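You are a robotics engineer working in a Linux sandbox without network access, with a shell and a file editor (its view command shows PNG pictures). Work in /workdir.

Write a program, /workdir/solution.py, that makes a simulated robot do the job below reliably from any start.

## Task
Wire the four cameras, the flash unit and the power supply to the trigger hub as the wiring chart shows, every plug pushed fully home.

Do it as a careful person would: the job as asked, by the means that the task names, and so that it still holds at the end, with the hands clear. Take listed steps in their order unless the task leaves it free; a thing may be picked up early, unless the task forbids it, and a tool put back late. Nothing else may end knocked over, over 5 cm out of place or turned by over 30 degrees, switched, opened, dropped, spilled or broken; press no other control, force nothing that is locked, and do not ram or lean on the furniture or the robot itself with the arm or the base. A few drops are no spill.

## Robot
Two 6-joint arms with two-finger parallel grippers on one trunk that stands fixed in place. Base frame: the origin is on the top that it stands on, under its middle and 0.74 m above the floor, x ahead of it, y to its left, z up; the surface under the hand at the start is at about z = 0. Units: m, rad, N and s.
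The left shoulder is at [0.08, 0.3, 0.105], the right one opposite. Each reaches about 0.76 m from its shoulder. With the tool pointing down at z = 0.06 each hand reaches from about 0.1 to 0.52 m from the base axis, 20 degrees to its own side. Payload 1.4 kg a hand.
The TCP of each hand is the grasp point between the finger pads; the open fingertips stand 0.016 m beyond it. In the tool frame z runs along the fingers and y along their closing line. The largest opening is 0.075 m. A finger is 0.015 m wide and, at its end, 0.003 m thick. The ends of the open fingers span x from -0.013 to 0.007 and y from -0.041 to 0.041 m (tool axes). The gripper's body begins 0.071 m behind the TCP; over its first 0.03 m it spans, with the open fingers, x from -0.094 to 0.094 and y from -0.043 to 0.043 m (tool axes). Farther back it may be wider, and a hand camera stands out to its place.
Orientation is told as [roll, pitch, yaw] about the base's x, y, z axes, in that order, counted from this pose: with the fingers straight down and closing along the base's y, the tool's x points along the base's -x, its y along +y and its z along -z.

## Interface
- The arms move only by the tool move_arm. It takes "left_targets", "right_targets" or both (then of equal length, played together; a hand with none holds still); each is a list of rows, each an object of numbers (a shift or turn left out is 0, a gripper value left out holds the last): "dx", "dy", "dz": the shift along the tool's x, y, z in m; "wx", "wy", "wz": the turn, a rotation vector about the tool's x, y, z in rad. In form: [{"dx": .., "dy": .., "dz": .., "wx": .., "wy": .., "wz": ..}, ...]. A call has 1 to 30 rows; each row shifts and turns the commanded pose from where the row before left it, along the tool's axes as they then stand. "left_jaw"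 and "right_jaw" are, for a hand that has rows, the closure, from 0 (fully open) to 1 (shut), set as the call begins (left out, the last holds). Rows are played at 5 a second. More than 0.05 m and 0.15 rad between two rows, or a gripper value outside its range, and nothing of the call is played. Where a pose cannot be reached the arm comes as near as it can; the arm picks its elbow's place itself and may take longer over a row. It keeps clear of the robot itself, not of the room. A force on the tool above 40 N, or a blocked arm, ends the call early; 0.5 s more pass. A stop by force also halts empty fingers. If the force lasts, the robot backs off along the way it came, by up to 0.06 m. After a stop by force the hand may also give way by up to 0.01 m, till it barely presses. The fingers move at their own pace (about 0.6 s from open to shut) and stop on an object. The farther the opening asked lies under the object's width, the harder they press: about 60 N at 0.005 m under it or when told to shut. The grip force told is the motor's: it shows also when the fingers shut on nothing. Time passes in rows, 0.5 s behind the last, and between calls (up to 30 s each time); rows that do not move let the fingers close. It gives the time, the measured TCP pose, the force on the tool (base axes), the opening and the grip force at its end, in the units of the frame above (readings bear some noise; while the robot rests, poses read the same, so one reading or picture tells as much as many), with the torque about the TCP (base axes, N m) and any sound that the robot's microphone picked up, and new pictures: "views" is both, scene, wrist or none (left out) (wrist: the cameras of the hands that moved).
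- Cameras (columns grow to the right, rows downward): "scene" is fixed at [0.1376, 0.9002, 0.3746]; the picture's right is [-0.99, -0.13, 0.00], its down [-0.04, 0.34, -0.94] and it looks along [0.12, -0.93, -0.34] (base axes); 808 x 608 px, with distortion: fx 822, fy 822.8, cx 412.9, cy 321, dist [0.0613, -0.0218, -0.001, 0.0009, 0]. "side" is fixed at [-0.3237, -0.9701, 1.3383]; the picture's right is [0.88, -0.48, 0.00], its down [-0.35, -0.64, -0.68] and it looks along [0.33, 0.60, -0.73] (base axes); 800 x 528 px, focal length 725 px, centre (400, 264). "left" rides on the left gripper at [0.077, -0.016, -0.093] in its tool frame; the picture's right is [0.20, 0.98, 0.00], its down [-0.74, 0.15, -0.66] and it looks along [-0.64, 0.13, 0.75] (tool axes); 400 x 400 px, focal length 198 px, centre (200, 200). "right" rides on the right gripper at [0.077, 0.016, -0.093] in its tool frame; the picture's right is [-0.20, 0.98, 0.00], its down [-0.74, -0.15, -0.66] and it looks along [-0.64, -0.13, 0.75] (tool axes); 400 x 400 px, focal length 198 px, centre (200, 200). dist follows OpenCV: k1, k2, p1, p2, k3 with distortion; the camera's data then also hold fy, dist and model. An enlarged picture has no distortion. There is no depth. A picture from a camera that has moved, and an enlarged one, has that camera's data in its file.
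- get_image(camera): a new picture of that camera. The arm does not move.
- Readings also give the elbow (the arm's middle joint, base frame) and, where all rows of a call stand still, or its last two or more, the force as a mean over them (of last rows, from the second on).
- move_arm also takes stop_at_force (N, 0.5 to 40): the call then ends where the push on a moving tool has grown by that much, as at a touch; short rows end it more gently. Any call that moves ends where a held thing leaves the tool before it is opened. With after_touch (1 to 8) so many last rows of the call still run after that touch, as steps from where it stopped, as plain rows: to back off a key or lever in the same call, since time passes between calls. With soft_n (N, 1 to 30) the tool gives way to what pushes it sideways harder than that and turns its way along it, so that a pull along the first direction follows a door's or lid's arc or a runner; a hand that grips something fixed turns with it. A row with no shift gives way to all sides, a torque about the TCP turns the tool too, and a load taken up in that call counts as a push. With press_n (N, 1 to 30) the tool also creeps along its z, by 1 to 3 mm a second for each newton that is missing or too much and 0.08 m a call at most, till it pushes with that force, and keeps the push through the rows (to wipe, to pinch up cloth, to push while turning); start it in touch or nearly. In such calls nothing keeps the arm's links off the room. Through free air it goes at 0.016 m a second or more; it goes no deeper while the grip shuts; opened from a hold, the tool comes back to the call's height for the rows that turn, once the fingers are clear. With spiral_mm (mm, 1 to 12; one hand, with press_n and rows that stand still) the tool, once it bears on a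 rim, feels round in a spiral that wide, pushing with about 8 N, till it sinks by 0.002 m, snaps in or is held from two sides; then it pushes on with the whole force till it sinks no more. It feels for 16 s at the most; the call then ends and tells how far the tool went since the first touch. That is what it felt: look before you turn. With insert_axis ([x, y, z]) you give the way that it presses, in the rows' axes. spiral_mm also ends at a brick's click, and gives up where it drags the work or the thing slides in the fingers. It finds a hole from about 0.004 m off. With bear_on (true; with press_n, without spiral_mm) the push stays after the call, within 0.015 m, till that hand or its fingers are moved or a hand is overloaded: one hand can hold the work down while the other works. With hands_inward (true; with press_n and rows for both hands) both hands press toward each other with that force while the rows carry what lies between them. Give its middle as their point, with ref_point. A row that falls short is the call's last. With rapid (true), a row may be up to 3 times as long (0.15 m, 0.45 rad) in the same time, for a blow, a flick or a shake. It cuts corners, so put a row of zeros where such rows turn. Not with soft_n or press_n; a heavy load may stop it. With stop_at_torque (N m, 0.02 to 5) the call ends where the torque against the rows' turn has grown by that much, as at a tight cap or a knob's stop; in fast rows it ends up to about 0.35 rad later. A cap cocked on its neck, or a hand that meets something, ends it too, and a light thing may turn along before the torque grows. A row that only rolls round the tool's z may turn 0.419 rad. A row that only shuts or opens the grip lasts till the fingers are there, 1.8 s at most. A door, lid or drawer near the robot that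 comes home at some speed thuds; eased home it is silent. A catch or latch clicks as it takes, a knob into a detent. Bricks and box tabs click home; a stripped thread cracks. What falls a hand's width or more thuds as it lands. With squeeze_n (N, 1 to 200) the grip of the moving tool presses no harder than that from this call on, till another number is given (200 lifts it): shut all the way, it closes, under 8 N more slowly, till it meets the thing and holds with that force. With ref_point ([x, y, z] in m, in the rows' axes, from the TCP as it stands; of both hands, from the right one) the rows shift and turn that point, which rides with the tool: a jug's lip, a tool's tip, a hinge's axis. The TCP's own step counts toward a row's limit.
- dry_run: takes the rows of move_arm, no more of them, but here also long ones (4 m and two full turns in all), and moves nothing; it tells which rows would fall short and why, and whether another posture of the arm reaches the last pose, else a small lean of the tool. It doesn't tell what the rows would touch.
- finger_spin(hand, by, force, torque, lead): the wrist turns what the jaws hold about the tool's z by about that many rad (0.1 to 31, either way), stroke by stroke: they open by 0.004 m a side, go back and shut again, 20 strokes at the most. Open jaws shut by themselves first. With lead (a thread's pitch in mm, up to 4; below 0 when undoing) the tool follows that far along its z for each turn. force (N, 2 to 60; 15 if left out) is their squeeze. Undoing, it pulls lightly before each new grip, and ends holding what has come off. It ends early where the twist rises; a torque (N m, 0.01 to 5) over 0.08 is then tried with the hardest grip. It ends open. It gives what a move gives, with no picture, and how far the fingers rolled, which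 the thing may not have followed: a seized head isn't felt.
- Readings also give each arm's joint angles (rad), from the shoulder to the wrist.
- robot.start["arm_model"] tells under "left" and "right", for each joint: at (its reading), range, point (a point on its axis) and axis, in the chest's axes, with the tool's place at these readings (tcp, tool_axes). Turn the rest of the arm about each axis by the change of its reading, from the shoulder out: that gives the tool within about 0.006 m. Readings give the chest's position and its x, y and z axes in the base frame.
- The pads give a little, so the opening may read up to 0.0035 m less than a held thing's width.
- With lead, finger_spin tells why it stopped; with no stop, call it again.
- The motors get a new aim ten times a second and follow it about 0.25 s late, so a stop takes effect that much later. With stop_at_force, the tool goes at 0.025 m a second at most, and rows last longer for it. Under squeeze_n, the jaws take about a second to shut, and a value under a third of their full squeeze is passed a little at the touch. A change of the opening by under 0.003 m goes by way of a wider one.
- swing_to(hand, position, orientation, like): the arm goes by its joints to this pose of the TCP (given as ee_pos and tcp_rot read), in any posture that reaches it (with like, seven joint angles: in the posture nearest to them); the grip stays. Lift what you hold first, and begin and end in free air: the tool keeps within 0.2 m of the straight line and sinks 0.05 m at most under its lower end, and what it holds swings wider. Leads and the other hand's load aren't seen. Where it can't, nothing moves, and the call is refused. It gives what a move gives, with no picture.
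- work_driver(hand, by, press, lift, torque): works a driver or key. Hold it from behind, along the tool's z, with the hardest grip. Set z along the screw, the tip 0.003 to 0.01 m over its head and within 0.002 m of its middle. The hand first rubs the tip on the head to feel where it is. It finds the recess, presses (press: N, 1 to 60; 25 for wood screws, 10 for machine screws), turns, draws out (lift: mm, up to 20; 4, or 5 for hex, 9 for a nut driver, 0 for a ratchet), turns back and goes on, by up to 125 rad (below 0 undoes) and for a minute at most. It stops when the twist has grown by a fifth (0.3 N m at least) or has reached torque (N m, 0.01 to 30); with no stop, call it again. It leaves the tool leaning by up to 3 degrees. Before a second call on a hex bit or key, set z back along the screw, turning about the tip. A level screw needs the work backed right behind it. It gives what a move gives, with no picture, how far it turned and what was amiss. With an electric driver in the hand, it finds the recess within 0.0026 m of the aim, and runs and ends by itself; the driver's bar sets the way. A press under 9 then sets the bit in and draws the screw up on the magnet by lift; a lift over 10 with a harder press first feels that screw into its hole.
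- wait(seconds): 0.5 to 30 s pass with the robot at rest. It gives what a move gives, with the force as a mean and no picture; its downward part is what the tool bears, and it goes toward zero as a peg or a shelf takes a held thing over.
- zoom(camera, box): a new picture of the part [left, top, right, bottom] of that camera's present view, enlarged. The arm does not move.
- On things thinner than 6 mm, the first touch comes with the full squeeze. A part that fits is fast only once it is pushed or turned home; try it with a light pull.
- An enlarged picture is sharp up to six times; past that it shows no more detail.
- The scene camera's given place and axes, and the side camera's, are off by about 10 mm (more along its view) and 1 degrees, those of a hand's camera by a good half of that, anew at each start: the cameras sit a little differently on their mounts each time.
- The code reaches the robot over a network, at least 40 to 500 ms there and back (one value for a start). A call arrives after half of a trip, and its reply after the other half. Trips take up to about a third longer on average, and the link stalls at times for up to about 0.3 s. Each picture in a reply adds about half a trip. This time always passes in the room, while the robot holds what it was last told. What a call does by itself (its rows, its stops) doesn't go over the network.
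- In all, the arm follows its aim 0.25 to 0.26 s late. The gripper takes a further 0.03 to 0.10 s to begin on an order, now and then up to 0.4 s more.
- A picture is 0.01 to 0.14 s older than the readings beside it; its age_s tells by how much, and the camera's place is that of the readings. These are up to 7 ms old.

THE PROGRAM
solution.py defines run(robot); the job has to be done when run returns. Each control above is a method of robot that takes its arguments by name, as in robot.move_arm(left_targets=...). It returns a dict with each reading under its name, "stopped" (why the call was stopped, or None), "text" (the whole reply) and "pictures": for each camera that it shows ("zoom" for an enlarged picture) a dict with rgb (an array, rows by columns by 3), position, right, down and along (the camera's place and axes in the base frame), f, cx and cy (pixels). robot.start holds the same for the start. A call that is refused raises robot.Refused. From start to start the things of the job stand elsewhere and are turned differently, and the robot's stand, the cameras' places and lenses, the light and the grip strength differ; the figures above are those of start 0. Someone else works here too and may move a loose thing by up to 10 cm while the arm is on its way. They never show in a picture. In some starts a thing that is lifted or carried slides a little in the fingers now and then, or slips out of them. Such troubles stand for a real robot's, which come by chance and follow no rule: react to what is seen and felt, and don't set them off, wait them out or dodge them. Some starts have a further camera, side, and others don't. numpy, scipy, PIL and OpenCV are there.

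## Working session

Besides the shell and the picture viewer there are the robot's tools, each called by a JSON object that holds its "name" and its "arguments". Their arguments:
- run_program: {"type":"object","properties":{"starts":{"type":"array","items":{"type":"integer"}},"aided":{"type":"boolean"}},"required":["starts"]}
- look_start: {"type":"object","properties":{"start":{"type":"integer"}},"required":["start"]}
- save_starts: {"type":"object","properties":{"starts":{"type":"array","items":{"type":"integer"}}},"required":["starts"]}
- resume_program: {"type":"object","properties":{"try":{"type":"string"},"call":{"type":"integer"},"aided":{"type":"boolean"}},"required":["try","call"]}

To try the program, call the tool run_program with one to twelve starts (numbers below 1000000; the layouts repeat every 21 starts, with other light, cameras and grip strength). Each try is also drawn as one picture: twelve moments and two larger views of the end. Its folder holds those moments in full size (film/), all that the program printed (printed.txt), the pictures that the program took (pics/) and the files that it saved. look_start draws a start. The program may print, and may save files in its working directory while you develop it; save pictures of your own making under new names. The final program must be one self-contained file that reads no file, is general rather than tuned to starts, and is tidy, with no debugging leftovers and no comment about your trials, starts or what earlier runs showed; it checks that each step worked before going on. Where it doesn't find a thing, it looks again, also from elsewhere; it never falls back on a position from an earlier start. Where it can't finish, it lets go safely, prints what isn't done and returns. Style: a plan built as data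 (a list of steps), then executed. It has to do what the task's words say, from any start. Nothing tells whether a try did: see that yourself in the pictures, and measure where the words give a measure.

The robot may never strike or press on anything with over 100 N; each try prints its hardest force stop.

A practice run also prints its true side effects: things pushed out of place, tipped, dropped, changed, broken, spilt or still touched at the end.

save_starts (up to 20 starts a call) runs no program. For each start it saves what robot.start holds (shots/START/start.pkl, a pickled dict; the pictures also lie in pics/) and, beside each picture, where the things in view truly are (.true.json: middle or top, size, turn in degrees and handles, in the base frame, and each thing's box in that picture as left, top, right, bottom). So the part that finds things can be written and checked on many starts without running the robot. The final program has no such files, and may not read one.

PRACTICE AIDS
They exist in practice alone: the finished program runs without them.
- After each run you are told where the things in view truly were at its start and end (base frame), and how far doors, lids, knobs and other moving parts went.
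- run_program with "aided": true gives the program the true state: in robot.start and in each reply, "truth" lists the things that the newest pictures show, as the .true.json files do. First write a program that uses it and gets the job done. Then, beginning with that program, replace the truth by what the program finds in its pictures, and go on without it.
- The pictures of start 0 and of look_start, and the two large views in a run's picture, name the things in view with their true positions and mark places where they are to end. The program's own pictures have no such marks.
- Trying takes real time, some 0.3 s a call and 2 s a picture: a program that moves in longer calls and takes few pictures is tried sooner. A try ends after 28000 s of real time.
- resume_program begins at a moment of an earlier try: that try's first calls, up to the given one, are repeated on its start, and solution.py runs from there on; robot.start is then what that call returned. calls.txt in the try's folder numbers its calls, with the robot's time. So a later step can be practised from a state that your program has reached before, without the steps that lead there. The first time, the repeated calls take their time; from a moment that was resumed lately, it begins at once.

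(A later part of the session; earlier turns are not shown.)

View /workdir/v/a.png

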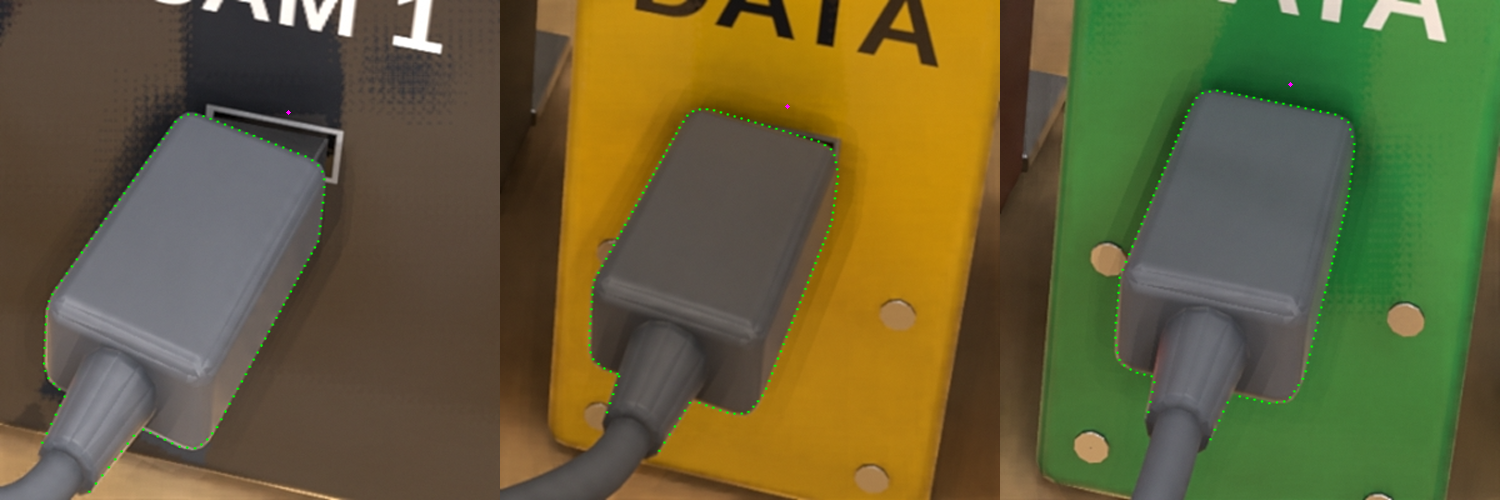

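```bash
cd /workdir && wc -l src/*.py && cat src/h_job.py
```

```text
  217 src/a_geometry.py
  157 src/b_hand.py
  156 src/c_calib.py
  179 src/d_row.py
  159 src/e_table.py
  125 src/f_plug.py
  380 src/g_work.py
  520 src/h_job.py
 1893 total
# ---------------------------------------------------------------- the job

# Poses of the left hand in the base frame; the right hand's are their mirror images.
ROW_LOOKS = [((0.33, 0.34, 0.13), (0, -0.25, -0.35)), ((0.31, 0.26, 0.09), (0, -0.45, 0.25)),
             ((0.30, 0.20, 0.20), (0, -0.40, -0.45)), ((0.33, 0.14, 0.09), (0.2, -0.45, 0)),
             ((0.30, 0.06, 0.13), (-0.2, -0.3, 0.5)), ((0.32, 0.0, 0.09), (0, -0.45, -0.5))]
TABLE_LOOKS = [((0.28, 0.03, 0.13), (0, 0, -1.4)), ((0.28, 0.15, 0.15), (0, 0, -1.4)),
               ((0.28, 0.28, 0.15), (0, 0, -1.4)), ((0.28, 0.41, 0.15), (0, 0, -1.3))]
PARKED = ((0.30, 0.38, 0.15), (0, 0, -0.3))
OTHER_LOOKS = [(0, 0, 0), (0.04, 0.04, -0.01), (-0.02, -0.04, -0.02), (0.03, 0.09, 0)]  # shifts for looking again
CHART_LOOKS = [tool_pose((-0.11, y, 0.23), (0, -0.7, 0)) for y in (0.14, 0.07)]  # in the row's frame
FINGER_BOX = (100, 80, 300, 280)
TABLE_AREA = ((-0.34, -0.62), (0.09, 0.62))
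DROOP = ((-0.17, -0.145, -0.075, -0.045), (0.003, 0.010, 0.043, SOCKET_HEIGHT))  # x and z along a plugged-in cable


def station(hand, look, shift=0):
    """The true pose of a hand that is sent to a look."""
    position, angles = look
    mirror = np.array([1, hand.side, 1])
    pose = tool_pose((np.array(position) + shift) * mirror, np.array(angles) * mirror * hand.side)
    return hand.chain.true_pose(hand.chain.solve(pose, hand.chain.home))


class Wire:
    """A connection that the chart asks for. Seen from above, its cable will hang as half an ellipse."""

    def __init__(self, name, device, port):
        self.name, self.kind, self.port = name, port.kind, port
        self.sockets = sorted((device, port), key=lambda socket: -socket.y)
        self.middle = np.array([-BODY - RELIEF, (device.y + port.y) / 2])
        half = abs(device.y - port.y) / 2
        self.axes = np.array([np.sqrt(2 * (CABLE_LENGTH / np.pi) ** 2 - half ** 2), half])
        turns = np.linspace(0, np.pi, 70)
        self.loop = self.middle + self.axes * np.c_[-np.sin(turns), np.cos(turns)]

    def course(self, filled):
        """Points along which the lead hangs when these sockets are filled."""
        ends = [socket.y for socket in self.sockets if socket in filled]
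        straight = np.arange(0, BODY + RELIEF if len(ends) == 2 else 0.11, 0.005)
        points = np.array([(-x, y) for y in ends for x in straight]).reshape(-1, 2)
        points = np.r_[points, self.loop] if len(ends) == 2 else points
        return np.c_[points, np.interp(points[:, 0], *DROOP)]

    def blocks(self, plug):
        """Whether this wire's plugs leave the fingers no room to take a loose one."""
        return room_to_take(plug.kind, plug.pose, self.sockets) < min(0.003, room_to_take(plug.kind, plug.pose, ()))

    def strain(self, other):
        """From 0 on, how taut this wire's cable and another's would be if they were hooked together."""
        return max(np.ptp([socket.y for socket in self.sockets + other.sockets]) - 0.3, 0) / 0.025

    def hindrance(self, plug):
        """How much harder this wire makes it to take a loose plug."""
        inside = np.linalg.norm((plug.middle[:2] - self.middle) / self.axes) < 1
        return (3 * self.blocks(plug) + covered(plug.pose, self.course(self.sockets))
                + covered(plug.pose, self.loop[self.loop[:, 0] < -0.12]) + 0.15 * inside)


def covered(pose, cables):
    """From 1 for a plug right under cables to 0 for one well away from them."""
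    return np.exp(-(gap(apply(pose, np.outer(np.linspace(-0.045, 0.005, 8), AHEAD)), cables) / 0.022) ** 2)


def pairings(items):
    """Every way to split an even number of items into pairs."""
    if not items:
        yield []
    for k in range(1, len(items)):
        for rest in pairings(items[1:k] + items[k + 1:]):
            yield [(items[0], items[k]), *rest]


@dataclass
class Lead:
    """A lead as it was first found on the table."""
    plugs: list  # from left to right
    trail: np.ndarray

    def overlaps(self, other):
        """Whether this lead's cable runs into the other's loop, so that the two may be hooked together."""
        loop = other.trail.astype(np.float32)
        return max(cv2.pointPolygonTest(loop, point.tolist(), True) for point in self.trail) > 0.004


def pair_up(table, plugs):
    """Sort plugs of one kind into leads, by their cables and by how they lie."""
    plugs = sorted(plugs, key=lambda plug: -plug.middle[1])
    arrivals = [table.follow(plug, plugs) for plug in plugs]
    costs, trails = {}, {}
    for i, j in itertools.combinations(range(len(plugs)), 2):
        (forth, trail), (back, other_trail) = arrivals[i][j], arrivals[j][i]
        beside = inverse(plugs[i].pose) @ plugs[j].pose
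        unusual = np.hypot(beside[0, 3], abs(beside[1, 3]) - 0.068)
        costs[i, j] = min((forth + back) / 2, 25) + min(unusual / 0.004, 8)
        trails[i, j] = trail if forth < back else other_trail
    say('  pairing', sorted(round(float(sum(costs[pair] for pair in pairs)), 1) for pairs in pairings(list(range(len(plugs)))))[:3])  #DBG
    best = min(pairings(list(range(len(plugs)))), key=lambda pairs: sum(costs[pair] for pair in pairs))
    return [Lead([plugs[i], plugs[j]], trails[i, j]) for i, j in best]


def find_leads(table):
    """All the leads on the table."""
    leads = []
    for kind in KINDS:
        count = sum(socket.kind is kind for socket in SOCKETS)
        plugs = table.plugs(kind)[:count]
        if len(plugs) < count:
            raise Trouble(f"a {kind.name} plug is not to be seen")
        leads += pair_up(table, plugs)
    return leads


def best_order(wires, leads):
    """The wires with a lead for each, so that few loose plugs get covered by cables and no cable is drawn taut."""
    covers = np.array([[sum(map(wire.hindrance, lead.plugs)) for lead in leads] for wire in wires])
    drag = np.array([[((wire.middle[1] - np.mean([plug.middle[1] for plug in lead.plugs])) / 0.1) ** 2
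                      if lead.plugs[0].kind is wire.kind else np.inf for lead in leads] for wire in wires])
    numbers = np.arange(len(wires))
    orders = np.array(list(itertools.permutations(numbers)))
    earlier, later = np.triu_indices(len(wires), 1)
    options = []
    for choice in orders[np.isfinite(drag[numbers, orders].sum(axis=1))]:
        costs = covers[orders[:, earlier], choice[orders[:, later]]].sum(axis=1)
        strain = sum(wires[i].strain(wires[j]) for i, j in zip(earlier, later)
                     if leads[choice[i]].overlaps(leads[choice[j]]))
        options.append((costs.min() + drag[numbers, choice].sum() + strain, orders[costs.argmin()], choice))
    _, order, choice = min(options, key=lambda option: option[0])
    say('order', round(_, 2), [(wires[i].name.split()[1], round(leads[choice[i]].plugs[0].middle[1] * 1000)) for i in order])  #DBG
    return {wires[i]: leads[choice[i]] for i in order}


def apart(pose, other):
    """How far a plug's middle moves from one pose to the other, with something added for its turn."""
    middles = apply(pose, -BODY / 2 * AHEAD), apply(other, -BODY / 2 * AHEAD)
    return np.linalg.norm(middles[0] - middles[1]) + 0.02 * abs(wrap(heading(pose) - heading(other)))


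def mismatch(plug, found):
    """How unlikely it is that something found on the table is this plug."""
    moved = apart(plug.pose, found.pose)
    return (min(moved / 0.005, 2.5) + (moved / 0.07) ** 2) * (1 if plug.seen else 0.3) + 20 * max(0.75 - found.score, 0)


class Job:
    """The steps of the job. Each tells whether it is done or has to be run again."""

    def __init__(self, robot):
        self.hands = [Hand(robot, name) for name in ("left", "right")]
        self.workers = [Worker(hand) for hand in self.hands]
        self.gripper = {}  # for each hand, a full view in which its open gripper is marked
        self.wires = []
        self.hooked = set()  # wires whose leads overlap though they go to opposite sides of the hub
        self.loose = {}  # the plug on the table for each socket that is empty
        self.filled = {}  # the seat of the plug in each other socket
        self.table, self.table_changed = None, False
        self.doubted = []  # where a closer look showed no plug

    def cables(self, filled):
        return np.concatenate([wire.course(filled) for wire in self.wires])

    # ------------------------------------------------------------ looking

    def park(self, hand):
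        if hand.route([above(hand.pose, TRAVEL_HEIGHT), station(hand, PARKED)]) is None:
            hand.ramp(hand.last_high)
        hand.move(above(hand.pose, TRAVEL_HEIGHT))
        hand.move(station(hand, PARKED), opening=FULL_OPENING)

    def look_at_chart(self, hand):
        """Views that have the chart's labels between the open fingers."""
        views = []
        for goal in CHART_LOOKS:
            if hand.can_reach([goal]):
                hand.move(goal)
                views.append(mask_gripper(hand.view(), self.gripper[hand]))
        keep('chart', views)  #DBG
        self.park(hand)
        return views

    def survey(self, attempt):
        """Calibrate the hands, find the sockets and read the chart."""
        views, close, tips, table = [], [], {}, []
        for hand in self.hands:
            full, zoomed = [], []
            hand.chain.world = np.eye(4)
            hand.move(station(hand, ((0.33, 0.3, 0.14), (0, 0, 0))), opening=FULL_OPENING)
            for look in ROW_LOOKS + TABLE_LOOKS:
                hand.settle(station(hand, look, OTHER_LOOKS[attempt]))
                full.append(hand.view())
                zoomed.append(hand.view(FINGER_BOX))
            self.park(hand)
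            full[0].free = (~ndimage.binary_dilation(gripper_silhouette(full), iterations=3)).astype(np.float32)
            self.gripper[hand] = full[0]
            tips[hand.chain] = fingertip_rays(zoomed)
            close += zoomed[:len(ROW_LOOKS)]
            table += full[len(ROW_LOOKS):]
            views += [mask_gripper(view, full[0]) for view in full + zoomed[:len(ROW_LOOKS)]]
        keep('survey', views, list(tips.values()))  #DBG
        find_row(Calibration(views, tips), close)
        for view in self.gripper.values():
            mask_fingers(view, FULL_OPENING)
        sockets = camera_sockets(views)
        views += self.look_at_chart(self.hands[0])
        wires = [Wire("the power supply", SUPPLY, HUB_POWER), Wire("the flash unit", FLASH, HUB_FLASH)]
        wires += [Wire(f"the {colour} camera", sockets[colour], port)
                  for colour, port in zip(chart_order(views), HUB_PORTS)]
        self.table = TableMap(table, *TABLE_AREA)
        leads = best_order(wires, find_leads(self.table))
        self.wires = list(leads)
        self.hooked = {wire for one, other in itertools.combinations(wires, 2) for wire in (one, other)
                       if one.strain(other) > 0 and leads[one].overlaps(leads[other])}
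        say('hooked', [wire.name for wire in self.hooked])  #DBG
        self.loose = {socket: plug for wire, lead in leads.items() for socket, plug in zip(wire.sockets, lead.plugs)}
        keep('table', table, self.table, list(self.loose.values())); say('leads', [(round(s.y * 1000), *np.round(p.middle[:2] * 1000).astype(int).tolist(), round(np.degrees(heading(p.pose))), round(p.score, 2)) for s, p in self.loose.items()])  #DBG
        return True

    def scan(self, attempt):
        """Look the table over again, unless nothing has changed since the last time."""
        if not self.table_changed:
            return
        views = []
        for hand in self.hands:
            for look in reversed(TABLE_LOOKS):
                goal = station(hand, look, OTHER_LOOKS[attempt // 2 % len(OTHER_LOOKS)])
                hand.move(above(hand.pose, TRAVEL_HEIGHT), goal, opening=FULL_OPENING)
                views.append(mask_gripper(hand.view(), self.gripper[hand]))
            self.park(hand)
        self.track(views)

    def track(self, views):
        """Find the loose plugs again, and tell which is which by where each lay before."""
        self.table, self.table_changed = TableMap(views, *TABLE_AREA), False
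        for kind in KINDS:
            known = [plug for plug in self.loose.values() if plug.kind is kind]
            hints = [(plug, 1.15) for plug in known] + [(plug, 0.65) for plug in self.doubted if plug.kind is kind]
            found = self.table.plugs(kind, hints=hints)[:len(known) + 3] if known else []
            costs = [[mismatch(plug, other) for other in found] + [8 if plug.seen else 12] * len(known) for plug in known]
            for i, j in zip(*linear_sum_assignment(np.reshape(costs, (len(known), len(found) + len(known))))):
                if j < len(found):
                    known[i].pose, known[i].score, known[i].seen = found[j].pose, found[j].score, True
                if j >= len(found) or costs[i][j] > 3: say('   match', kind.name, known[i].middle * 1000, j < len(found), round(costs[i][j], 1))  #DBG
        keep('table', views, self.table, list(self.loose.values())); say('leads', [(round(s.y * 1000), *np.round(p.middle[:2] * 1000).astype(int).tolist(), round(np.degrees(heading(p.pose))), round(p.score, 2)) for s, p in self.loose.items()])  #DBG

    # ------------------------------------------------------------ choosing

    def begins_at_hub(self, wire):
        """Whether a lead's end for the hub goes in first, lest the other end drag it into a hook."""
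        return (wire in self.hooked
                and np.sign(wire.port.y) * (wire.port.y - self.loose[wire.port].middle[1]) < 0.045)

    def next_sockets(self, wire):
        """The sockets with which a wire can go on, the better one first.

        A plug that is carried past its partner would turn the lead over.
        """
        empty = [socket for socket in wire.sockets if socket in self.loose]
        if len(empty) == 1:
            return empty
        if self.begins_at_hub(wire):
            return [wire.port]
        outward, cost = {}, {}
        for side, socket, other in zip((1, -1), empty, empty[::-1]):
            plug, partner = self.loose[socket], self.loose[other]
            awkward = ((room_to_take(plug.kind, plug.pose, self.filled) < 0.002)
                       + 0.5 * (room_to_take(partner.kind, partner.pose, [socket]) < 0.004)
                       + 0.6 * covered(partner.pose, wire.course([socket])))
            outward[socket] = side * (socket.y - plug.middle[1])
            cost[socket] = abs(outward[socket] - 0.06) + max(-outward[socket], 0) + 0.2 * awkward
        return [socket for socket in sorted(empty, key=cost.get) if outward[socket] >= min(-0.02, max(outward.values()))]

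    def can_bring(self, worker, grasp, plug, goal, room=0.002):
        """Whether a hand can take a plug in this way and bring it to a goal."""
        start, end = level(plug.pose) @ grasp.tool(plug.kind), goal @ grasp.tool(plug.kind)
        if (room_to_take(plug.kind, level(plug.pose), self.filled, grasp) < room
                or clearance(end, plug.kind.width, ()) < 0.004):
            return False
        to_socket = path(start, end, CARRY_HEIGHT) + [shifted(end, HOVER)]
        onward = to_socket if end[2, 3] > 0.035 else [shifted(end, LIFT), end]
        return worker.hand.can_reach(path(worker.hand.pose, start, TRAVEL_HEIGHT) + onward)

    def way(self, plug, goal, grasps):
        """The first hand and grasp with which a plug can be brought to a goal, or None.

        Grasps that have failed on this plug come last.
        """
        middle = apply(inverse(self.hands[0].chain.world), (plug.middle + goal[:3, 3]) / 2)
        workers = sorted(self.workers, key=lambda worker: -worker.hand.side * middle[1])
        return next(((worker, grasp) for grasp in sorted(grasps, key=plug.failed.count) for worker in workers
                     if self.can_bring(worker, grasp, plug, goal)), None)

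    def rest(self, socket, middle):
        """How far beside its lead's other end a socket's plug lies there, and which way its cable will turn it."""
        plug = self.loose[socket]
        partner = next(other for wire in self.wires if socket in wire.sockets for other in wire.sockets if other != socket)
        side = np.sign(socket.y - partner.y)
        if partner in self.loose:
            return (side * (middle - self.loose[partner].middle)[1],
                    heading(plug.pose) + 5 * (middle - plug.middle) @ level(plug.pose)[:3, 1])
        beside = side * (middle[1] - partner.y)
        return beside, side * np.clip(4.9 * beside - 9.6 * middle[0] - 0.8, -0.3, 1.6)

    def better_spots(self, socket, coming):
        """Poses near that of a socket's plug from which it will be easy to take in its turn, the best first.

        coming are further sockets that will be filled before it.
        """
        plug, spots = self.loose[socket], []
        earlier = itertools.takewhile(lambda wire: socket not in wire.sockets, self.wires)
        filled_then = {*self.filled, *coming, *(other for wire in earlier for other in wire.sockets)}
        cables, cables_then = self.cables(self.filled), self.cables(filled_then)
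        others = np.reshape([other.middle for other in self.loose.values() if other is not plug], (-1, 3))
        clutter = ndimage.uniform_filter(sum(self.table.lying.values()), 25)
        for x, y in itertools.product(np.arange(-0.22, -0.055, 0.0125), np.arange(-0.1, 0.11, 0.0125)):
            middle = np.array([x, np.clip(plug.middle[1], -0.35, 0.35) + y, plug.kind.height / 2])
            shift = middle - plug.middle
            beside, angle = self.rest(socket, middle)
            pose, sprung = plug_pose(middle, np.clip(angle, -0.8, 0.8)), plug_pose(middle - 0.3 * shift, angle)
            trail = plug.middle + np.outer(np.linspace(0.3, 1, 12), shift)
            crossing = max(min(gap(plug.middle[None], cables), 0.015) - gap(trail, cables), 0)
            cost = (np.linalg.norm(shift) / 0.05 + 0.5 * abs(angle) + crossing / 0.003 + covered(sprung, cables_then)
                    + max(0.06 - beside, 0, beside - 0.24) / 0.02 + 3 * self.table.at(clutter, middle[None])[0]
                    + 4 * np.exp(-(gap(trail, others) / 0.035) ** 2))
            if np.linalg.norm(shift) > 0.025:
                spots.append((cost, pose, sprung))
        doubtful = []
        for _, pose, sprung in sorted(spots, key=lambda spot: spot[0]):
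            if all(room_to_take(plug.kind, end, filled_then) > 0.006 for end in (pose, sprung)):
                if self.way(Plug(plug.kind, sprung), frame(socket.place), PLUGGING_GRASPS):
                    yield pose
                else:
                    doubtful.append(pose)
        yield from doubtful

    # ------------------------------------------------------------ doing

    def side_step(self, hand, grasp, plug, goal, view, attempt):
        """The best side step that a hand can make in taking a plug, or None if it needs none."""
        tool = level(plug.pose) @ grasp.tool(plug.kind)
        reach = grasp.back + plug.kind.tip if goal[2, 3] > 0.035 else 0.02
        cables = np.concatenate([cable_as_seen(view, plug, wire.kind, wire.course(self.filled)) for wire in self.wires])
        for back, across in side_steps(tool, reach, cables, 0.016 + 0.004 * (attempt % 4), goal):
            start = shifted(tool, back + across)
            if np.allclose(start, tool) or (clearance(start, plug.kind.width, self.filled) > 0
                                            and hand.can_reach([shifted(start, HOVER), start, tool])):
                return back, across
        return None

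    def take(self, worker, grasp, plug, goal, attempt):
        """Take a loose plug, if a closer look shows it as it seemed to lie."""
        expected, self.table_changed = plug.pose, True
        pose, view = worker.find(plug, grasp)
        if pose is None or min(self.loose.values(), key=lambda other: apart(other.pose, pose)) is not plug:
            self.doubted = self.doubted[-2:] + [Plug(plug.kind, expected)]
            plug.seen = False
            raise Trouble("the plug is no longer where it was seen")
        plug.pose = pose
        if apart(pose, expected) > 0.02 or not self.can_bring(worker, grasp, plug, goal, room=0.001):
            self.table_changed = False
            raise Trouble("the plug lies otherwise than it seemed")
        plug.seen, self.doubted = False, []
        side_step = self.side_step(worker.hand, grasp, plug, goal, view, attempt)
        # A cable on which the fingers stand would be carried to the socket with the plug.
        leeway = 2 * MM if side_step and goal[2, 3] > 0.035 and len(plug.failed) < 3 else np.inf
        try:
            worker.take(pose, grasp, side_step, cable_on_nose(view, plug), leeway)
        except Trouble:
            plug.failed += (grasp,)
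            raise

    def rearrange(self, socket, grasps, coming=()):
        """Move a socket's plug to where it is easier to take."""
        plug = self.loose[socket]
        for goal in itertools.islice(self.better_spots(socket, coming), 0, 24, 4):
            way = self.way(plug, goal, grasps)
            if way:
                worker, grasp = way
                say('RELAY', plug.kind.name, plug.middle * 1000, round(np.degrees(heading(plug.pose))), '->', apply(goal, -BODY / 2 * AHEAD) * 1000, round(np.degrees(heading(goal))), worker.hand.name, grasp.pitch, grasp.back, round(grasp.yaw, 1), socket.name)  #DBG
                self.take(worker, grasp, plug, goal, 0)
                worker.lay_down(goal)
                plug.pose = goal
                return
        self.table_changed = True
        raise Trouble("no hand can take the plug as it lies")

    def make_room(self, attempt, wire):
        """Move aside the other leads' plugs that this wire's would block."""
        self.scan(attempt)
        blocked = [socket for socket, plug in self.loose.items() if socket not in wire.sockets and wire.blocks(plug)]
        if blocked:
            self.rearrange(blocked[attempt % len(blocked)], BODY_GRASPS + CABLE_GRASPS, wire.sockets)
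        return not blocked

    def connect(self, attempt, wire, count):
        """Plug in an end of a wire, after which so many of its two are in."""
        if sum(socket in self.filled for socket in wire.sockets) >= count:
            return True
        self.scan(attempt)
        sockets = self.next_sockets(wire)
        socket = sockets[attempt // 4 % len(sockets)]
        plug, goal = self.loose[socket], frame(socket.place)
        way = self.way(plug, goal, PLUGGING_GRASPS)
        if attempt % 4 == 3 or way is None:
            self.rearrange(socket, CABLE_GRASPS + BODY_GRASPS if attempt % 8 == 3 else BODY_GRASPS + CABLE_GRASPS)
            return False
        worker, grasp = way
        say('PLACE', plug.kind.name, plug.middle * 1000, round(np.degrees(heading(plug.pose))), '->', socket.name, worker.hand.name, grasp.pitch, round(gap(plug.middle[None], self.cables(self.filled)) * 1000))  #DBG
        self.take(worker, grasp, plug, goal, attempt)
        for end in set(wire.sockets) & set(self.loose):
            self.loose[end].seen = False
        if plug.kind is DATA and worker.holds(DATA.height) and worker.lay_flat((-1) ** attempt, self.filled):
            say('TROUBLE laid flat')  #DBG
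            return False
        lifted = worker.hand.pose
        try:
            seat = worker.plug_in(socket)
        except Trouble:
            worker.put_back(lifted)
            raise
        self.filled[socket] = seat
        del self.loose[socket]
        worker.let_go()
        self.make_sure(socket)
        return True

    def make_sure(self, socket):
        """Look at a plug that is in, and push it home again unless it stands as it should."""
        seat = self.filled[socket]
        for _ in range(2):
            pose, fit = seat.worker.see_seat(socket.kind, seat)
            if seat.matches(pose, fit):
                if not seat.fit:
                    seat.plug, seat.fit = pose, fit
                return
            if not seat.worker.press_again(seat, np.clip(seat.plug[0, 3] - pose[0, 3], 0, 0.005)):
                del self.filled[socket]
                self.loose[socket] = Plug(socket.kind, frame((-0.04, socket.y, 0)), seen=False)
                self.table_changed = True
                raise Trouble(f"the plug has come out of {socket.name}")
            seat.worker.let_go()
            seat.fit = 0

    def inspect(self, attempt):
        """Make sure of every plug, after putting back any that has come out."""
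        if not all(self.connect(attempt, wire, count) for wire in self.wires for count in (1, 2)):
            return False
        for worker in self.workers:
            for socket in sorted(self.filled, key=lambda socket: socket.y * worker.hand.side):
                if self.filled[socket].worker is worker:
                    self.make_sure(socket)
            self.park(worker.hand)
        return True

    def clear_hands(self):
        """Let go of what is held and take both hands out of the way, if need be by way of the open table."""
        for worker in self.workers:
            hand = worker.hand
            for attempt in range(5):
                try:
                    if worker.held is not None:
                        worker.let_go()
                    if attempt:
                        hand.move(shifted(hand.pose, (np.clip(-0.1 - hand.pose[0, 3], -0.03, 0.03), 0, 0.005)))
                    if np.linalg.norm(difference(station(hand, PARKED), hand.pose)[:3]) > 0.03:
                        self.park(hand)
                    break
                except Trouble as trouble:
                    print(trouble)
                    say('TROUBLE clearing', trouble)  #DBG


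@dataclass
class Step:
    text: str
    action: object
    arguments: tuple = ()
    attempts: int = 16
    needed: bool = True


def attempt_step(job, step):
    """Run a step till it is done. Tells whether it was."""
    for attempt in range(step.attempts):
        try:
            if step.action(attempt, *step.arguments):
                return True
        except Trouble as trouble:
            print(f"{step.text}: {trouble}")
            say('TROUBLE', trouble)  #DBG
        finally:
            job.clear_hands()
    return False


def execute(job, plan):
    """Do the steps in turn. Tells whether all that are needed have been done."""
    for number, step in enumerate(plan):
        if not attempt_step(job, step) and step.needed:
            print("Not done:", "; ".join(left.text for left in plan[number:] if left.needed))
            say('NOT DONE', len(job.filled))  #DBG
            return False
    return True


def wiring_plan(job):
    """The steps for the leads, one after the other; but hooked leads get their first ends plugged in together."""
    plan, together = [], [wire for wire in job.wires if job.begins_at_hub(wire)]
    for wire in job.wires:
        for begun in together[together.index(wire):] if wire in together else [wire]:
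            plan += [Step(f"make room for the lead of {begun.name}", job.make_room, (begun,), attempts=5, needed=False),
                     Step(f"plug in one end of the lead of {begun.name}", job.connect, (begun, 1))]
        plan.append(Step(f"plug in the other end of the lead of {wire.name}", job.connect, (wire, 2)))
    return plan + [Step("make sure that every plug is still home", job.inspect)]


def run(robot):
    job = Job(robot)
    survey = Step("find the sockets, the chart and the leads, to wire the hub", job.survey, attempts=3)
    if execute(job, [survey]) and execute(job, wiring_plan(job)):
        print("All six leads are plugged in.")
```

```bash
cd /workdir && cat src/g_work.py
```

```text
# ---------------------------------------------------------------- handling a plug

TRAVEL_HEIGHT, CARRY_HEIGHT, AISLE = 0.11, 0.085, -0.05
HOVER = 0.07 * UP  # from a grasp to where the hand looks at the plug
LIFT = 0.012 * UP  # enough to pass over the plugs on the table
FINGER_ROOM = 10 * MM  # by how much the fingers open wider than a plug
EMPTY = 0.3 * MM  # shut fingers read less than this with nothing between them
LIGHT_PUSH = 4  # N
FLEX = 0.28 * MM  # what the arm yields for each newton of push, unseen by its readings
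SEARCH = [(0, 0), (0, 0), (0, -1.5), (0, 1.5), (1.5, 0), (-1.5, 0), (0, 0), (1.6, 1.6), (-1.6, -1.6),
          (-1.6, 1.6), (1.6, -1.6), (0, 3), (0, -3), (3, 0), (-3, 0)]  # mm left and up
SLIDES = [(0, 0, 0), (5, 0, 0), (-5, 0, 0), (0, -4, 0), (0, 4, -0.2), (0, 2, -0.3),
          (0, -4, 0.2)]  # how a plug may move in the fingers: mm ahead, mm up and its tilt
FIXTURES = [((0, ROW_ENDS[0], -1), (0.09, ROW_ENDS[1], 0.085)),  # the devices
            ((-0.009, ROW_ENDS[0], -1), (0.09, ROW_ENDS[1], 0.045)),  # a margin for fingers that reach the table
            ((-0.002, ROW_ENDS[0], -1), (0.09, FLASH.y + 0.035, 0.13)),  # the flash unit
            ((CHART_DEPTH - 0.03, -0.26, -1), (0.3, 0.26, 0.4))]  # the chart
PLUGGED_SIZES = np.array([(37, 9, 7), (60, 4, 7)]) * MM  # length, half width and half height: plug, stiff end of cable


@dataclass(frozen=True)
class Grasp:
    """A way to hold a plug. The fingers lean forward, which keeps them off the devices."""
    pitch: float
    back: float  # how far behind the body's front the fingers' near corners take hold
    yaw: float = 0.0

    def tool(self, kind):
        """The tool's frame in the plug's."""
        corner = (-self.back, 0, -kind.height / 2 + 1.2 * MM)
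        return tool_pose(corner, (0, self.pitch, self.yaw)) @ frame(-FINGERTIP)


PLUGGING_GRASPS = [Grasp(-0.5, 0.026), Grasp(-0.6, 0.026)]
BODY_GRASPS = [Grasp(-0.5, 0.026), Grasp(-0.25, 0.022), Grasp(0, 0.02), Grasp(0, 0.008, np.pi),
               Grasp(-0.4, 0.003, np.pi)]
CABLE_GRASPS = [Grasp(pitch, back, yaw) for yaw in (0, 0.4, -0.4, 0.8, -0.8)
                for back in (0.05, 0.063, 0.076) for pitch in (-0.5, 0)]


def clearance(tool, opening, filled):
    """How far the gripper stays from the devices, the plugs that are in and the start of their cables."""
    fingers = np.linspace(*finger_sections(opening)[:, :, 1::2], 9)
    fingers = np.linspace(fingers[:, :, 0], fingers[:, :, 1], 5)
    fingers = np.linspace(fingers[:, :, :-1], fingers[:, :, 1:], 7).reshape(-1, 3)
    body = list(itertools.product(np.linspace(-0.094, 0.094, 9), np.linspace(-0.043, 0.043, 5), [-0.071]))
    points = apply(tool, np.r_[fingers, body])
    boxes = FIXTURES + [(socket.place - size, socket.place + size * (0, 1, 1))
                        for socket in filled for size in PLUGGED_SIZES]
    return min(np.maximum(low - points, points - high).max(axis=1).min() for low, high in boxes)


def room_to_take(kind, pose, filled, grasp=PLUGGING_GRASPS[0]):
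    return clearance(pose @ grasp.tool(kind), kind.width + FINGER_ROOM, filled)


def gap(points, others):
    """How near two sets of points come to each other, seen from above."""
    return np.linalg.norm(points[:, None, :2] - others[:, :2], axis=2).min(initial=1)


def side_steps(tool, reach, cables, margin, goal):
    """Shifts back and across from a grasp, the best first, at which fingers and plug miss the hanging cables.

    reach is how far the plug stands out ahead of the fingers. There are none if no cable is near.
    """
    ahead, corner = np.cross(tool[:3, 1], UP), apply(tool, FINGERTIP)
    spine = corner + np.outer(np.linspace(0, reach, 12), ahead)
    if gap(spine, cables) > margin + 0.012:
        return []
    # Fingers that slide in from behind would shove a cable that crosses there against the plug.
    crossed_behind = gap(corner - np.outer(np.linspace(0.008, 0.035, 10), ahead), cables) < 0.004
    onward = unit(goal[:3, 3] - tool[:3, 3])

    def cost(step):
        back, across = step
        return (0.1 * np.linalg.norm(back) + 0.2 * np.linalg.norm(across) - 0.1 * across @ onward
                - min(gap(spine + back + across, cables), margin))

    return sorted(itertools.product(np.outer([0] if crossed_behind else np.arange(0, 0.065, 0.005), -ahead),
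                                    np.outer(np.linspace(-0.021, 0.021, 15), tool[:3, 1])), key=cost)


def above(pose, height):
    return shifted(pose, max(height - pose[2, 3], 0) * UP)


def path(start, goal, height):
    """Poses that lead up, along in front of the devices, and down to the goal."""
    ends = above(start, height), above(goal, height)
    aisle = [shifted(end, min(AISLE - end[0, 3], 0) * AHEAD) for end in ends]
    return [ends[0], *aisle, ends[1], goal]


@dataclass
class Seat:
    """How a plug and the hand stood when the plug had been pushed home."""
    worker: object
    tool: np.ndarray
    plug: np.ndarray
    fit: float = 0.0  # how well the plug showed there; 0 as long as it has only been felt

    def matches(self, pose, fit):
        """Whether a plug that is seen at this pose is still home."""
        least = max(self.plug[0, 3] - 1.1 * MM, -1.3 * MM) if self.fit else -2.5 * MM
        tilt = turn_vector(inverse(self.plug) @ pose)[1]
        return pose[0, 3] > least and max(abs(heading(pose)), abs(tilt)) < 0.044 and fit > max(0.7 * self.fit, 0.45)


class Worker:
    """A hand that takes plugs from the table and pushes them home."""

    def __init__(self, hand):
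        self.hand = hand
        self.kind = None
        self.held = None  # the held plug's frame in the tool's
        self.depth = 0.0  # the x at which this hand has felt the devices' faces

    def look(self, pose, half=42):
        """An enlarged picture of a plug's surroundings."""
        return mask_fingers(self.hand.close_up(apply(pose, -BODY / 2 * AHEAD), half), self.hand.opening)

    def hover(self, kind, tool):
        """Go, ready to close on a plug, to above this pose."""
        self.kind = kind
        self.hand.settle(*path(self.hand.pose, shifted(tool, HOVER), TRAVEL_HEIGHT), opening=kind.width + FINGER_ROOM)

    # ------------------------------------------------------------ taking

    def find(self, plug, grasp):
        """Look from close above for a loose plug. Gives its pose, or None, and the view."""
        self.hover(plug.kind, level(plug.pose) @ grasp.tool(plug.kind))
        view = self.look(plug.pose, 45)
        return find_plug(view, plug), view

    def part_cables(self, pose, tool, back, across):
        """Come down clear of the hanging cables and push them off the plug, first sideways and then ahead."""
        hand, width = self.hand, self.kind.width + FINGER_ROOM
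        top = apply(pose, plug_parts(self.kind)[0])[:, 2].max()
        back = unit(back) * max(np.linalg.norm(back) - 0.02, 0)  # the fingers are shorter than a plug
        over = shifted(tool, back + (top + 0.003 - apply(tool, FINGERTIP)[2]) * UP)
        hand.grip(0)
        hand.glide(shifted(tool, HOVER + back + across), shifted(over, across), over, step=0.01)
        say('   parted', np.linalg.norm(back) * 1000, across * 1000, (hand.pose[:3, 3] - over[:3, 3]) * 1000, hand.force)  #DBG
        if back.any():
            hand.grip(width + 0.006)
            hand.move(shifted(tool, back + 0.005 * UP), shifted(tool, 0.005 * UP), step=0.008)
        hand.grip(width)

    def take(self, pose, grasp, side_step, crossed, leeway):
        """Close the fingers on the plug below the hand and lift it, by way of a side step if there is one.

        A plug that is crossed by a cable is first drawn out from under it.
        leeway is by how much the fingers may be stopped above their place.
        """
        hand, tool = self.hand, grasp.tool(self.kind)

        def resting(pose):
            """The level pose that is as high as the plug where the fingers hold it."""
            rise = np.clip(-0.02 * pose[2, 0], self.kind.height / 2 - 0.0015 - pose[2, 3], 0.005)
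            return shifted(level(pose), rise * UP)

        if side_step:
            self.part_cables(pose, resting(pose) @ tool, *side_step)
        beyond = np.zeros(3)
        for _ in range(3):
            goal = resting(pose) @ tool
            hand.glide(shifted(goal, beyond), step=0.02)
            beyond = np.clip(beyond + 0.8 * (goal - hand.pose)[:3, 3], -0.005, 0.005)
            view = self.look(pose)
            seen, fit = fit_plug([view], self.kind, pose, (0.002, 0.002, 0.0015, 0.1, 0.04, 0.06))
            pose = seen if fit > 0.3 else pose
            off = (inverse(resting(pose)) @ hand.pose @ inverse(tool))[:3, 3]
            say('   down', off * 1000, 'z', round(pose[2, 3] * 1000, 1), round(fit, 2), hand.force, beyond * 1000); keep('down', view, self.kind, seen)  #DBG
            if np.linalg.norm(off * (1, 0.6, 1)) < 0.0025:
                break
        else:
            if np.any(np.abs(off) > (0.008, 0.008, 0.0055)) or off[2] > leeway:
                raise Trouble("something is in the fingers' way")
        self.held = inverse(tool) @ frame(-off * (1, 0, 1))
        hand.grip(0)
        say('   closed', round(hand.opening * 1000, 1), hand.force)  #DBG
        if hand.opening > self.kind.width + 0.5 * MM:
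            self.take_higher()
        if not EMPTY < hand.opening < self.kind.width + 0.5 * MM:
            raise Trouble("the fingers did not get hold of the plug alone")
        way_out = [shifted(resting(pose) @ inverse(self.held), LIFT)]
        if side_step:
            back, across = side_step
            to_aisle = min(AISLE - self.tip[0] - back[0], 0) * AHEAD
            way_out += [shifted(way_out[0], back), shifted(way_out[0], back + across + to_aisle)]
        elif crossed:
            drawn = [shifted(way_out[0], rise - 0.035 * level(pose)[:3, 0]) for rise in (-0.8 * LIFT, 0)]
            way_out = drawn if hand.can_reach(drawn) else way_out
            say('   DRAWN', len(way_out))  #DBG
        hand.move(*way_out, step=0.01)

    def take_higher(self):
        """Close the fingers again, over a cable that lies beside the plug."""
        hand = self.hand
        plug = hand.pose @ self.held
        hand.grip(hand.opening + 0.006)
        hand.glide(shifted(hand.pose, 0.005 * UP))
        self.held = inverse(hand.pose) @ plug
        hand.grip(0)
        say('   closed higher', round(hand.opening * 1000, 1), hand.force)  #DBG

    def holds(self, width):
        return abs(self.hand.opening - width + 1.2 * MM) < 1.3 * MM

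    def slide(self, view=None):
        """By how much a view shows the plug to have moved in the fingers."""
        view = view or self.look(self.hand.pose @ self.held)
        fits = [fit_plug([view], self.kind, view.tool @ self.held @ nudge([x * MM, 0, z * MM, 0, tilt, 0]),
                         (0.002, 0.0004, 0.002, 0.015, 0.05, 0.01)) for x, z, tilt in SLIDES]
        pose, fit = max(fits, key=lambda option: option[1] + 0.1 * (option is fits[0]))
        say('   held', show(inverse(view.tool @ self.held) @ pose), [round(f[1], 2) for f in fits]); keep('held', view, self.kind, pose)  #DBG
        return inverse(view.tool @ self.held) @ pose

    def measure_held(self, view=None):
        """Find out how the plug sits in the fingers."""
        def size(slide):
            return np.linalg.norm(slide[:3, 3]) + 0.015 * np.linalg.norm(turn_vector(slide))

        if not self.holds(self.kind.width):
            raise Trouble("the fingers do not hold the plug by its sides")
        slide, higher = self.slide(view), shifted(self.hand.pose, 0.015 * UP)
        if size(slide) > 0.0022 and self.hand.route([higher]):  # edges behind the plug may have misled the fit
            self.hand.move(higher, step=0.01)
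            slide = min(slide, self.slide(), key=size)
            say('   SECOND look', show(slide))  #DBG
        self.held = self.held @ slide

    def carry(self, pose):
        """Bring the held plug to a pose."""
        self.hand.move(*path(self.hand.pose, pose @ inverse(self.held), CARRY_HEIGHT), step=0.025)

    def lay_down(self, pose):
        """Bring the lifted plug to a pose on the table near by."""
        goal = shifted(pose, 0.002 * UP) @ inverse(self.held)
        self.hand.move(shifted(goal, LIFT), goal, step=0.012)

    def put_back(self, lifted):
        """Take the plug, if it is still held, back down to where the hand had just lifted it."""
        if self.hand.opening > EMPTY:
            way = path(self.hand.pose, lifted, CARRY_HEIGHT) if self.hand.pose[2, 3] > 0.035 else []
            self.hand.move(*way, shifted(lifted, -0.8 * LIFT), step=0.025)

    def lay_flat(self, first_side, filled):
        """Tip a lifted plug that stood on its narrow side so far that it falls flat when it is let go."""
        plug = self.hand.pose @ self.held
        for side in (first_side, -first_side):
            goals = [shifted(plug, height * UP) @ frame(rotation=turn(roll * side * AHEAD)) @ inverse(self.held)
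                     for height, roll in ((0.013, 0), (0.013, 0.8), (0, 0.8))]
            if clearance(goals[-1], 0.03, filled) > 0.002 and self.hand.can_reach(goals):
                self.hand.move(*goals, step=0.012)
                return True
        return False

    def let_go(self):
        """Open the fingers a little and draw them back."""
        hand, self.held = self.hand, None
        hand.grip(min(hand.opening + FINGER_ROOM, 0.035))
        hand.move(shifted(hand.pose, -0.03 * hand.pose[:3, 2]), step=0.02)

    # ------------------------------------------------------------ plugging in

    def tool_at(self, tip):
        """The tool's pose at which the held plug points straight at the row with its tip there."""
        return frame(tip - self.kind.tip * AHEAD) @ inverse(self.held)

    @property
    def tip(self):
        return apply(self.hand.pose @ self.held, self.kind.tip * AHEAD)

    def check_hold(self, socket, view=None):
        self.measure_held(view)
        if clearance(frame(socket.place) @ inverse(self.held), self.hand.opening, ()) < 0.0005:
            raise Trouble("the plug sits too deep in the fingers")

    def sight(self, socket):
        """Look at a socket over the held plug. Gives the eye's place and the ray, 1 long in x."""
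        hand, place = self.hand, socket.place + self.depth * AHEAD
        eye = (inverse(self.held) @ hand.chain.mount)[:3, 3] - self.kind.tip * AHEAD
        over = np.array([-0.010 - self.kind.tip, 0, 0.015]) - eye
        hand.settle(self.tool_at(place - eye - over * (0.012 - eye[0]) / over[0]), step=0.02, laden=True)
        view = self.look(hand.pose @ self.held @ frame(0.01 * AHEAD), 36)
        self.check_hold(socket, view)
        pitch = 0.1 * MM
        steps = np.arange(-140, 141) * pitch
        points = grid(socket.place, np.outer(steps, UP), np.outer(steps, LEFT))
        likeness, shown = socket_likeness(view, points, socket.kind, pitch)
        best = peak(likeness * np.exp(-np.sum((points - socket.place) ** 2, axis=2) / 0.009 ** 2))
        say('   socket', (points[best] - socket.place) * 1000, round(float(likeness[best]), 2), round(float(shown[best]), 2)); keep('socket', view, socket, points[best])  #DBG
        ray = (points[best] if likeness[best] > 0.3 else socket.place) - view.eye
        return view.eye, ray / ray[0]

    def line_up(self, tip):
        for _ in range(3):
            self.hand.settle(self.tool_at(tip), step=0.005, laden=True)
            say('   line up', (self.tip - tip) * 1000)  #DBG
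            if np.linalg.norm((self.tip - tip)[1:]) < 1.0 * MM:
                break

    def press(self, aim, force):
        """Give the plug a short push, from an aim at which it just touches. Tells how deep its tip then is."""
        newton = self.hand.lean(AHEAD, apply(self.held, self.kind.tip * AHEAD))
        rise = np.linspace(LIGHT_PUSH, force, int((force - LIGHT_PUSH) / 3) + 2)
        self.hand.play([aim + push * newton for push in (*rise, *rise[::-1])])
        say('     F', force, self.tip * 1000, self.hand.force, self.hand.snapped)  #DBG
        return self.tip[0] - LIGHT_PUSH * FLEX

    def push(self, place):
        """Push the plug at this place of the face. Tells whether it snapped home."""
        hand, point = self.hand, apply(self.held, self.kind.tip * AHEAD)
        self.line_up(place - 0.005 * AHEAD)
        newton = hand.lean(AHEAD, point)
        way = hand.plan([self.tool_at(place + 0.0015 * AHEAD)], step=0.0013)
        hand.snapped = False
        hand.play(hand.shiver(way + [way[-1] + push * newton for push in np.linspace(0.5, 2.5, 5)], point))
        say('   touch', (self.tip - place) * 1000, hand.force, hand.snapped)  #DBG
        touched = self.press(way[-1], LIGHT_PUSH + 1)
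        if self.press(way[-1], 13) < touched + 1.2 * MM and not hand.snapped:
            self.depth = touched
        else:
            with contextlib.suppress(Trouble):  # a hard push may be ended as a blocked arm
                for force in (18, 22, 26, 28, 30):
                    if not hand.snapped:
                        self.press(way[-1], force)
        if hand.snapped:
            return True
        for pull in (0, 4, 8, 14, 20):
            hand.ramp(way[0] - pull * newton)
            if self.tip[0] < self.depth - 0.001:
                break
        return False

    def plug_in(self, socket):
        """Carry the held plug to its socket and push it home."""
        self.check_hold(socket)
        self.carry(frame(socket.place - (self.kind.tip + 0.03) * AHEAD))
        self.check_hold(socket)
        for number, (left, up) in enumerate(SEARCH):
            if number % 3 == 0:
                eye, ray = self.sight(socket)
            say('  try', number, left, up, 'depth', round(self.depth * 1000, 1))  #DBG
            if self.push(eye + ray * (self.depth - eye[0]) + (0, left * MM, up * MM)):
                self.hand.ramp(self.hand.angles)
                say('  HOME', socket.name, 'after', number + 1)  #DBG
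                return Seat(self, self.hand.pose, self.hand.pose @ self.held)
        raise Trouble(f"the plug did not go into {socket.name}")

    # ------------------------------------------------------------ checking

    def see_seat(self, kind, seat):
        """The pose of a plug in its socket, and how well that fits."""
        self.hover(kind, seat.tool)
        view, loose = self.look(seat.plug, 30), 0.0003 if seat.fit else 0.002
        pose, fit = fit_plug([view], kind, seat.plug, (0.002, 0.002, loose, 0.03, 0.05, 0.06))
        say('   seat', seat.plug[:3, 3] * 1000, show(inverse(seat.plug) @ pose), round(seat.fit, 2), round(fit, 2)); keep('seat', view, kind, pose)  #DBG
        return pose, fit

    def press_again(self, seat, out):
        """Push home a plug below the hand that has come out by so much. Tells whether it was still there."""
        hand = self.hand
        hand.settle(shifted(seat.tool, -out * AHEAD), step=0.02)
        self.held, hand.snapped = inverse(seat.tool) @ seat.plug, False
        hand.grip(0)
        if not self.holds(self.kind.width):
            return False
        aim = hand.angles_at(seat.tool)
        for force in (12, 19):
            self.press(aim, force)
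        hand.ramp(hand.angles)
        say('   PRESSED again', (hand.pose[:3, 3] - seat.tool[:3, 3]) * 1000, hand.snapped)  #DBG
        if hand.pose[0, 3] < seat.tool[0, 3] - 0.002:
            raise Trouble("the plug did not go home again")
        return True
```

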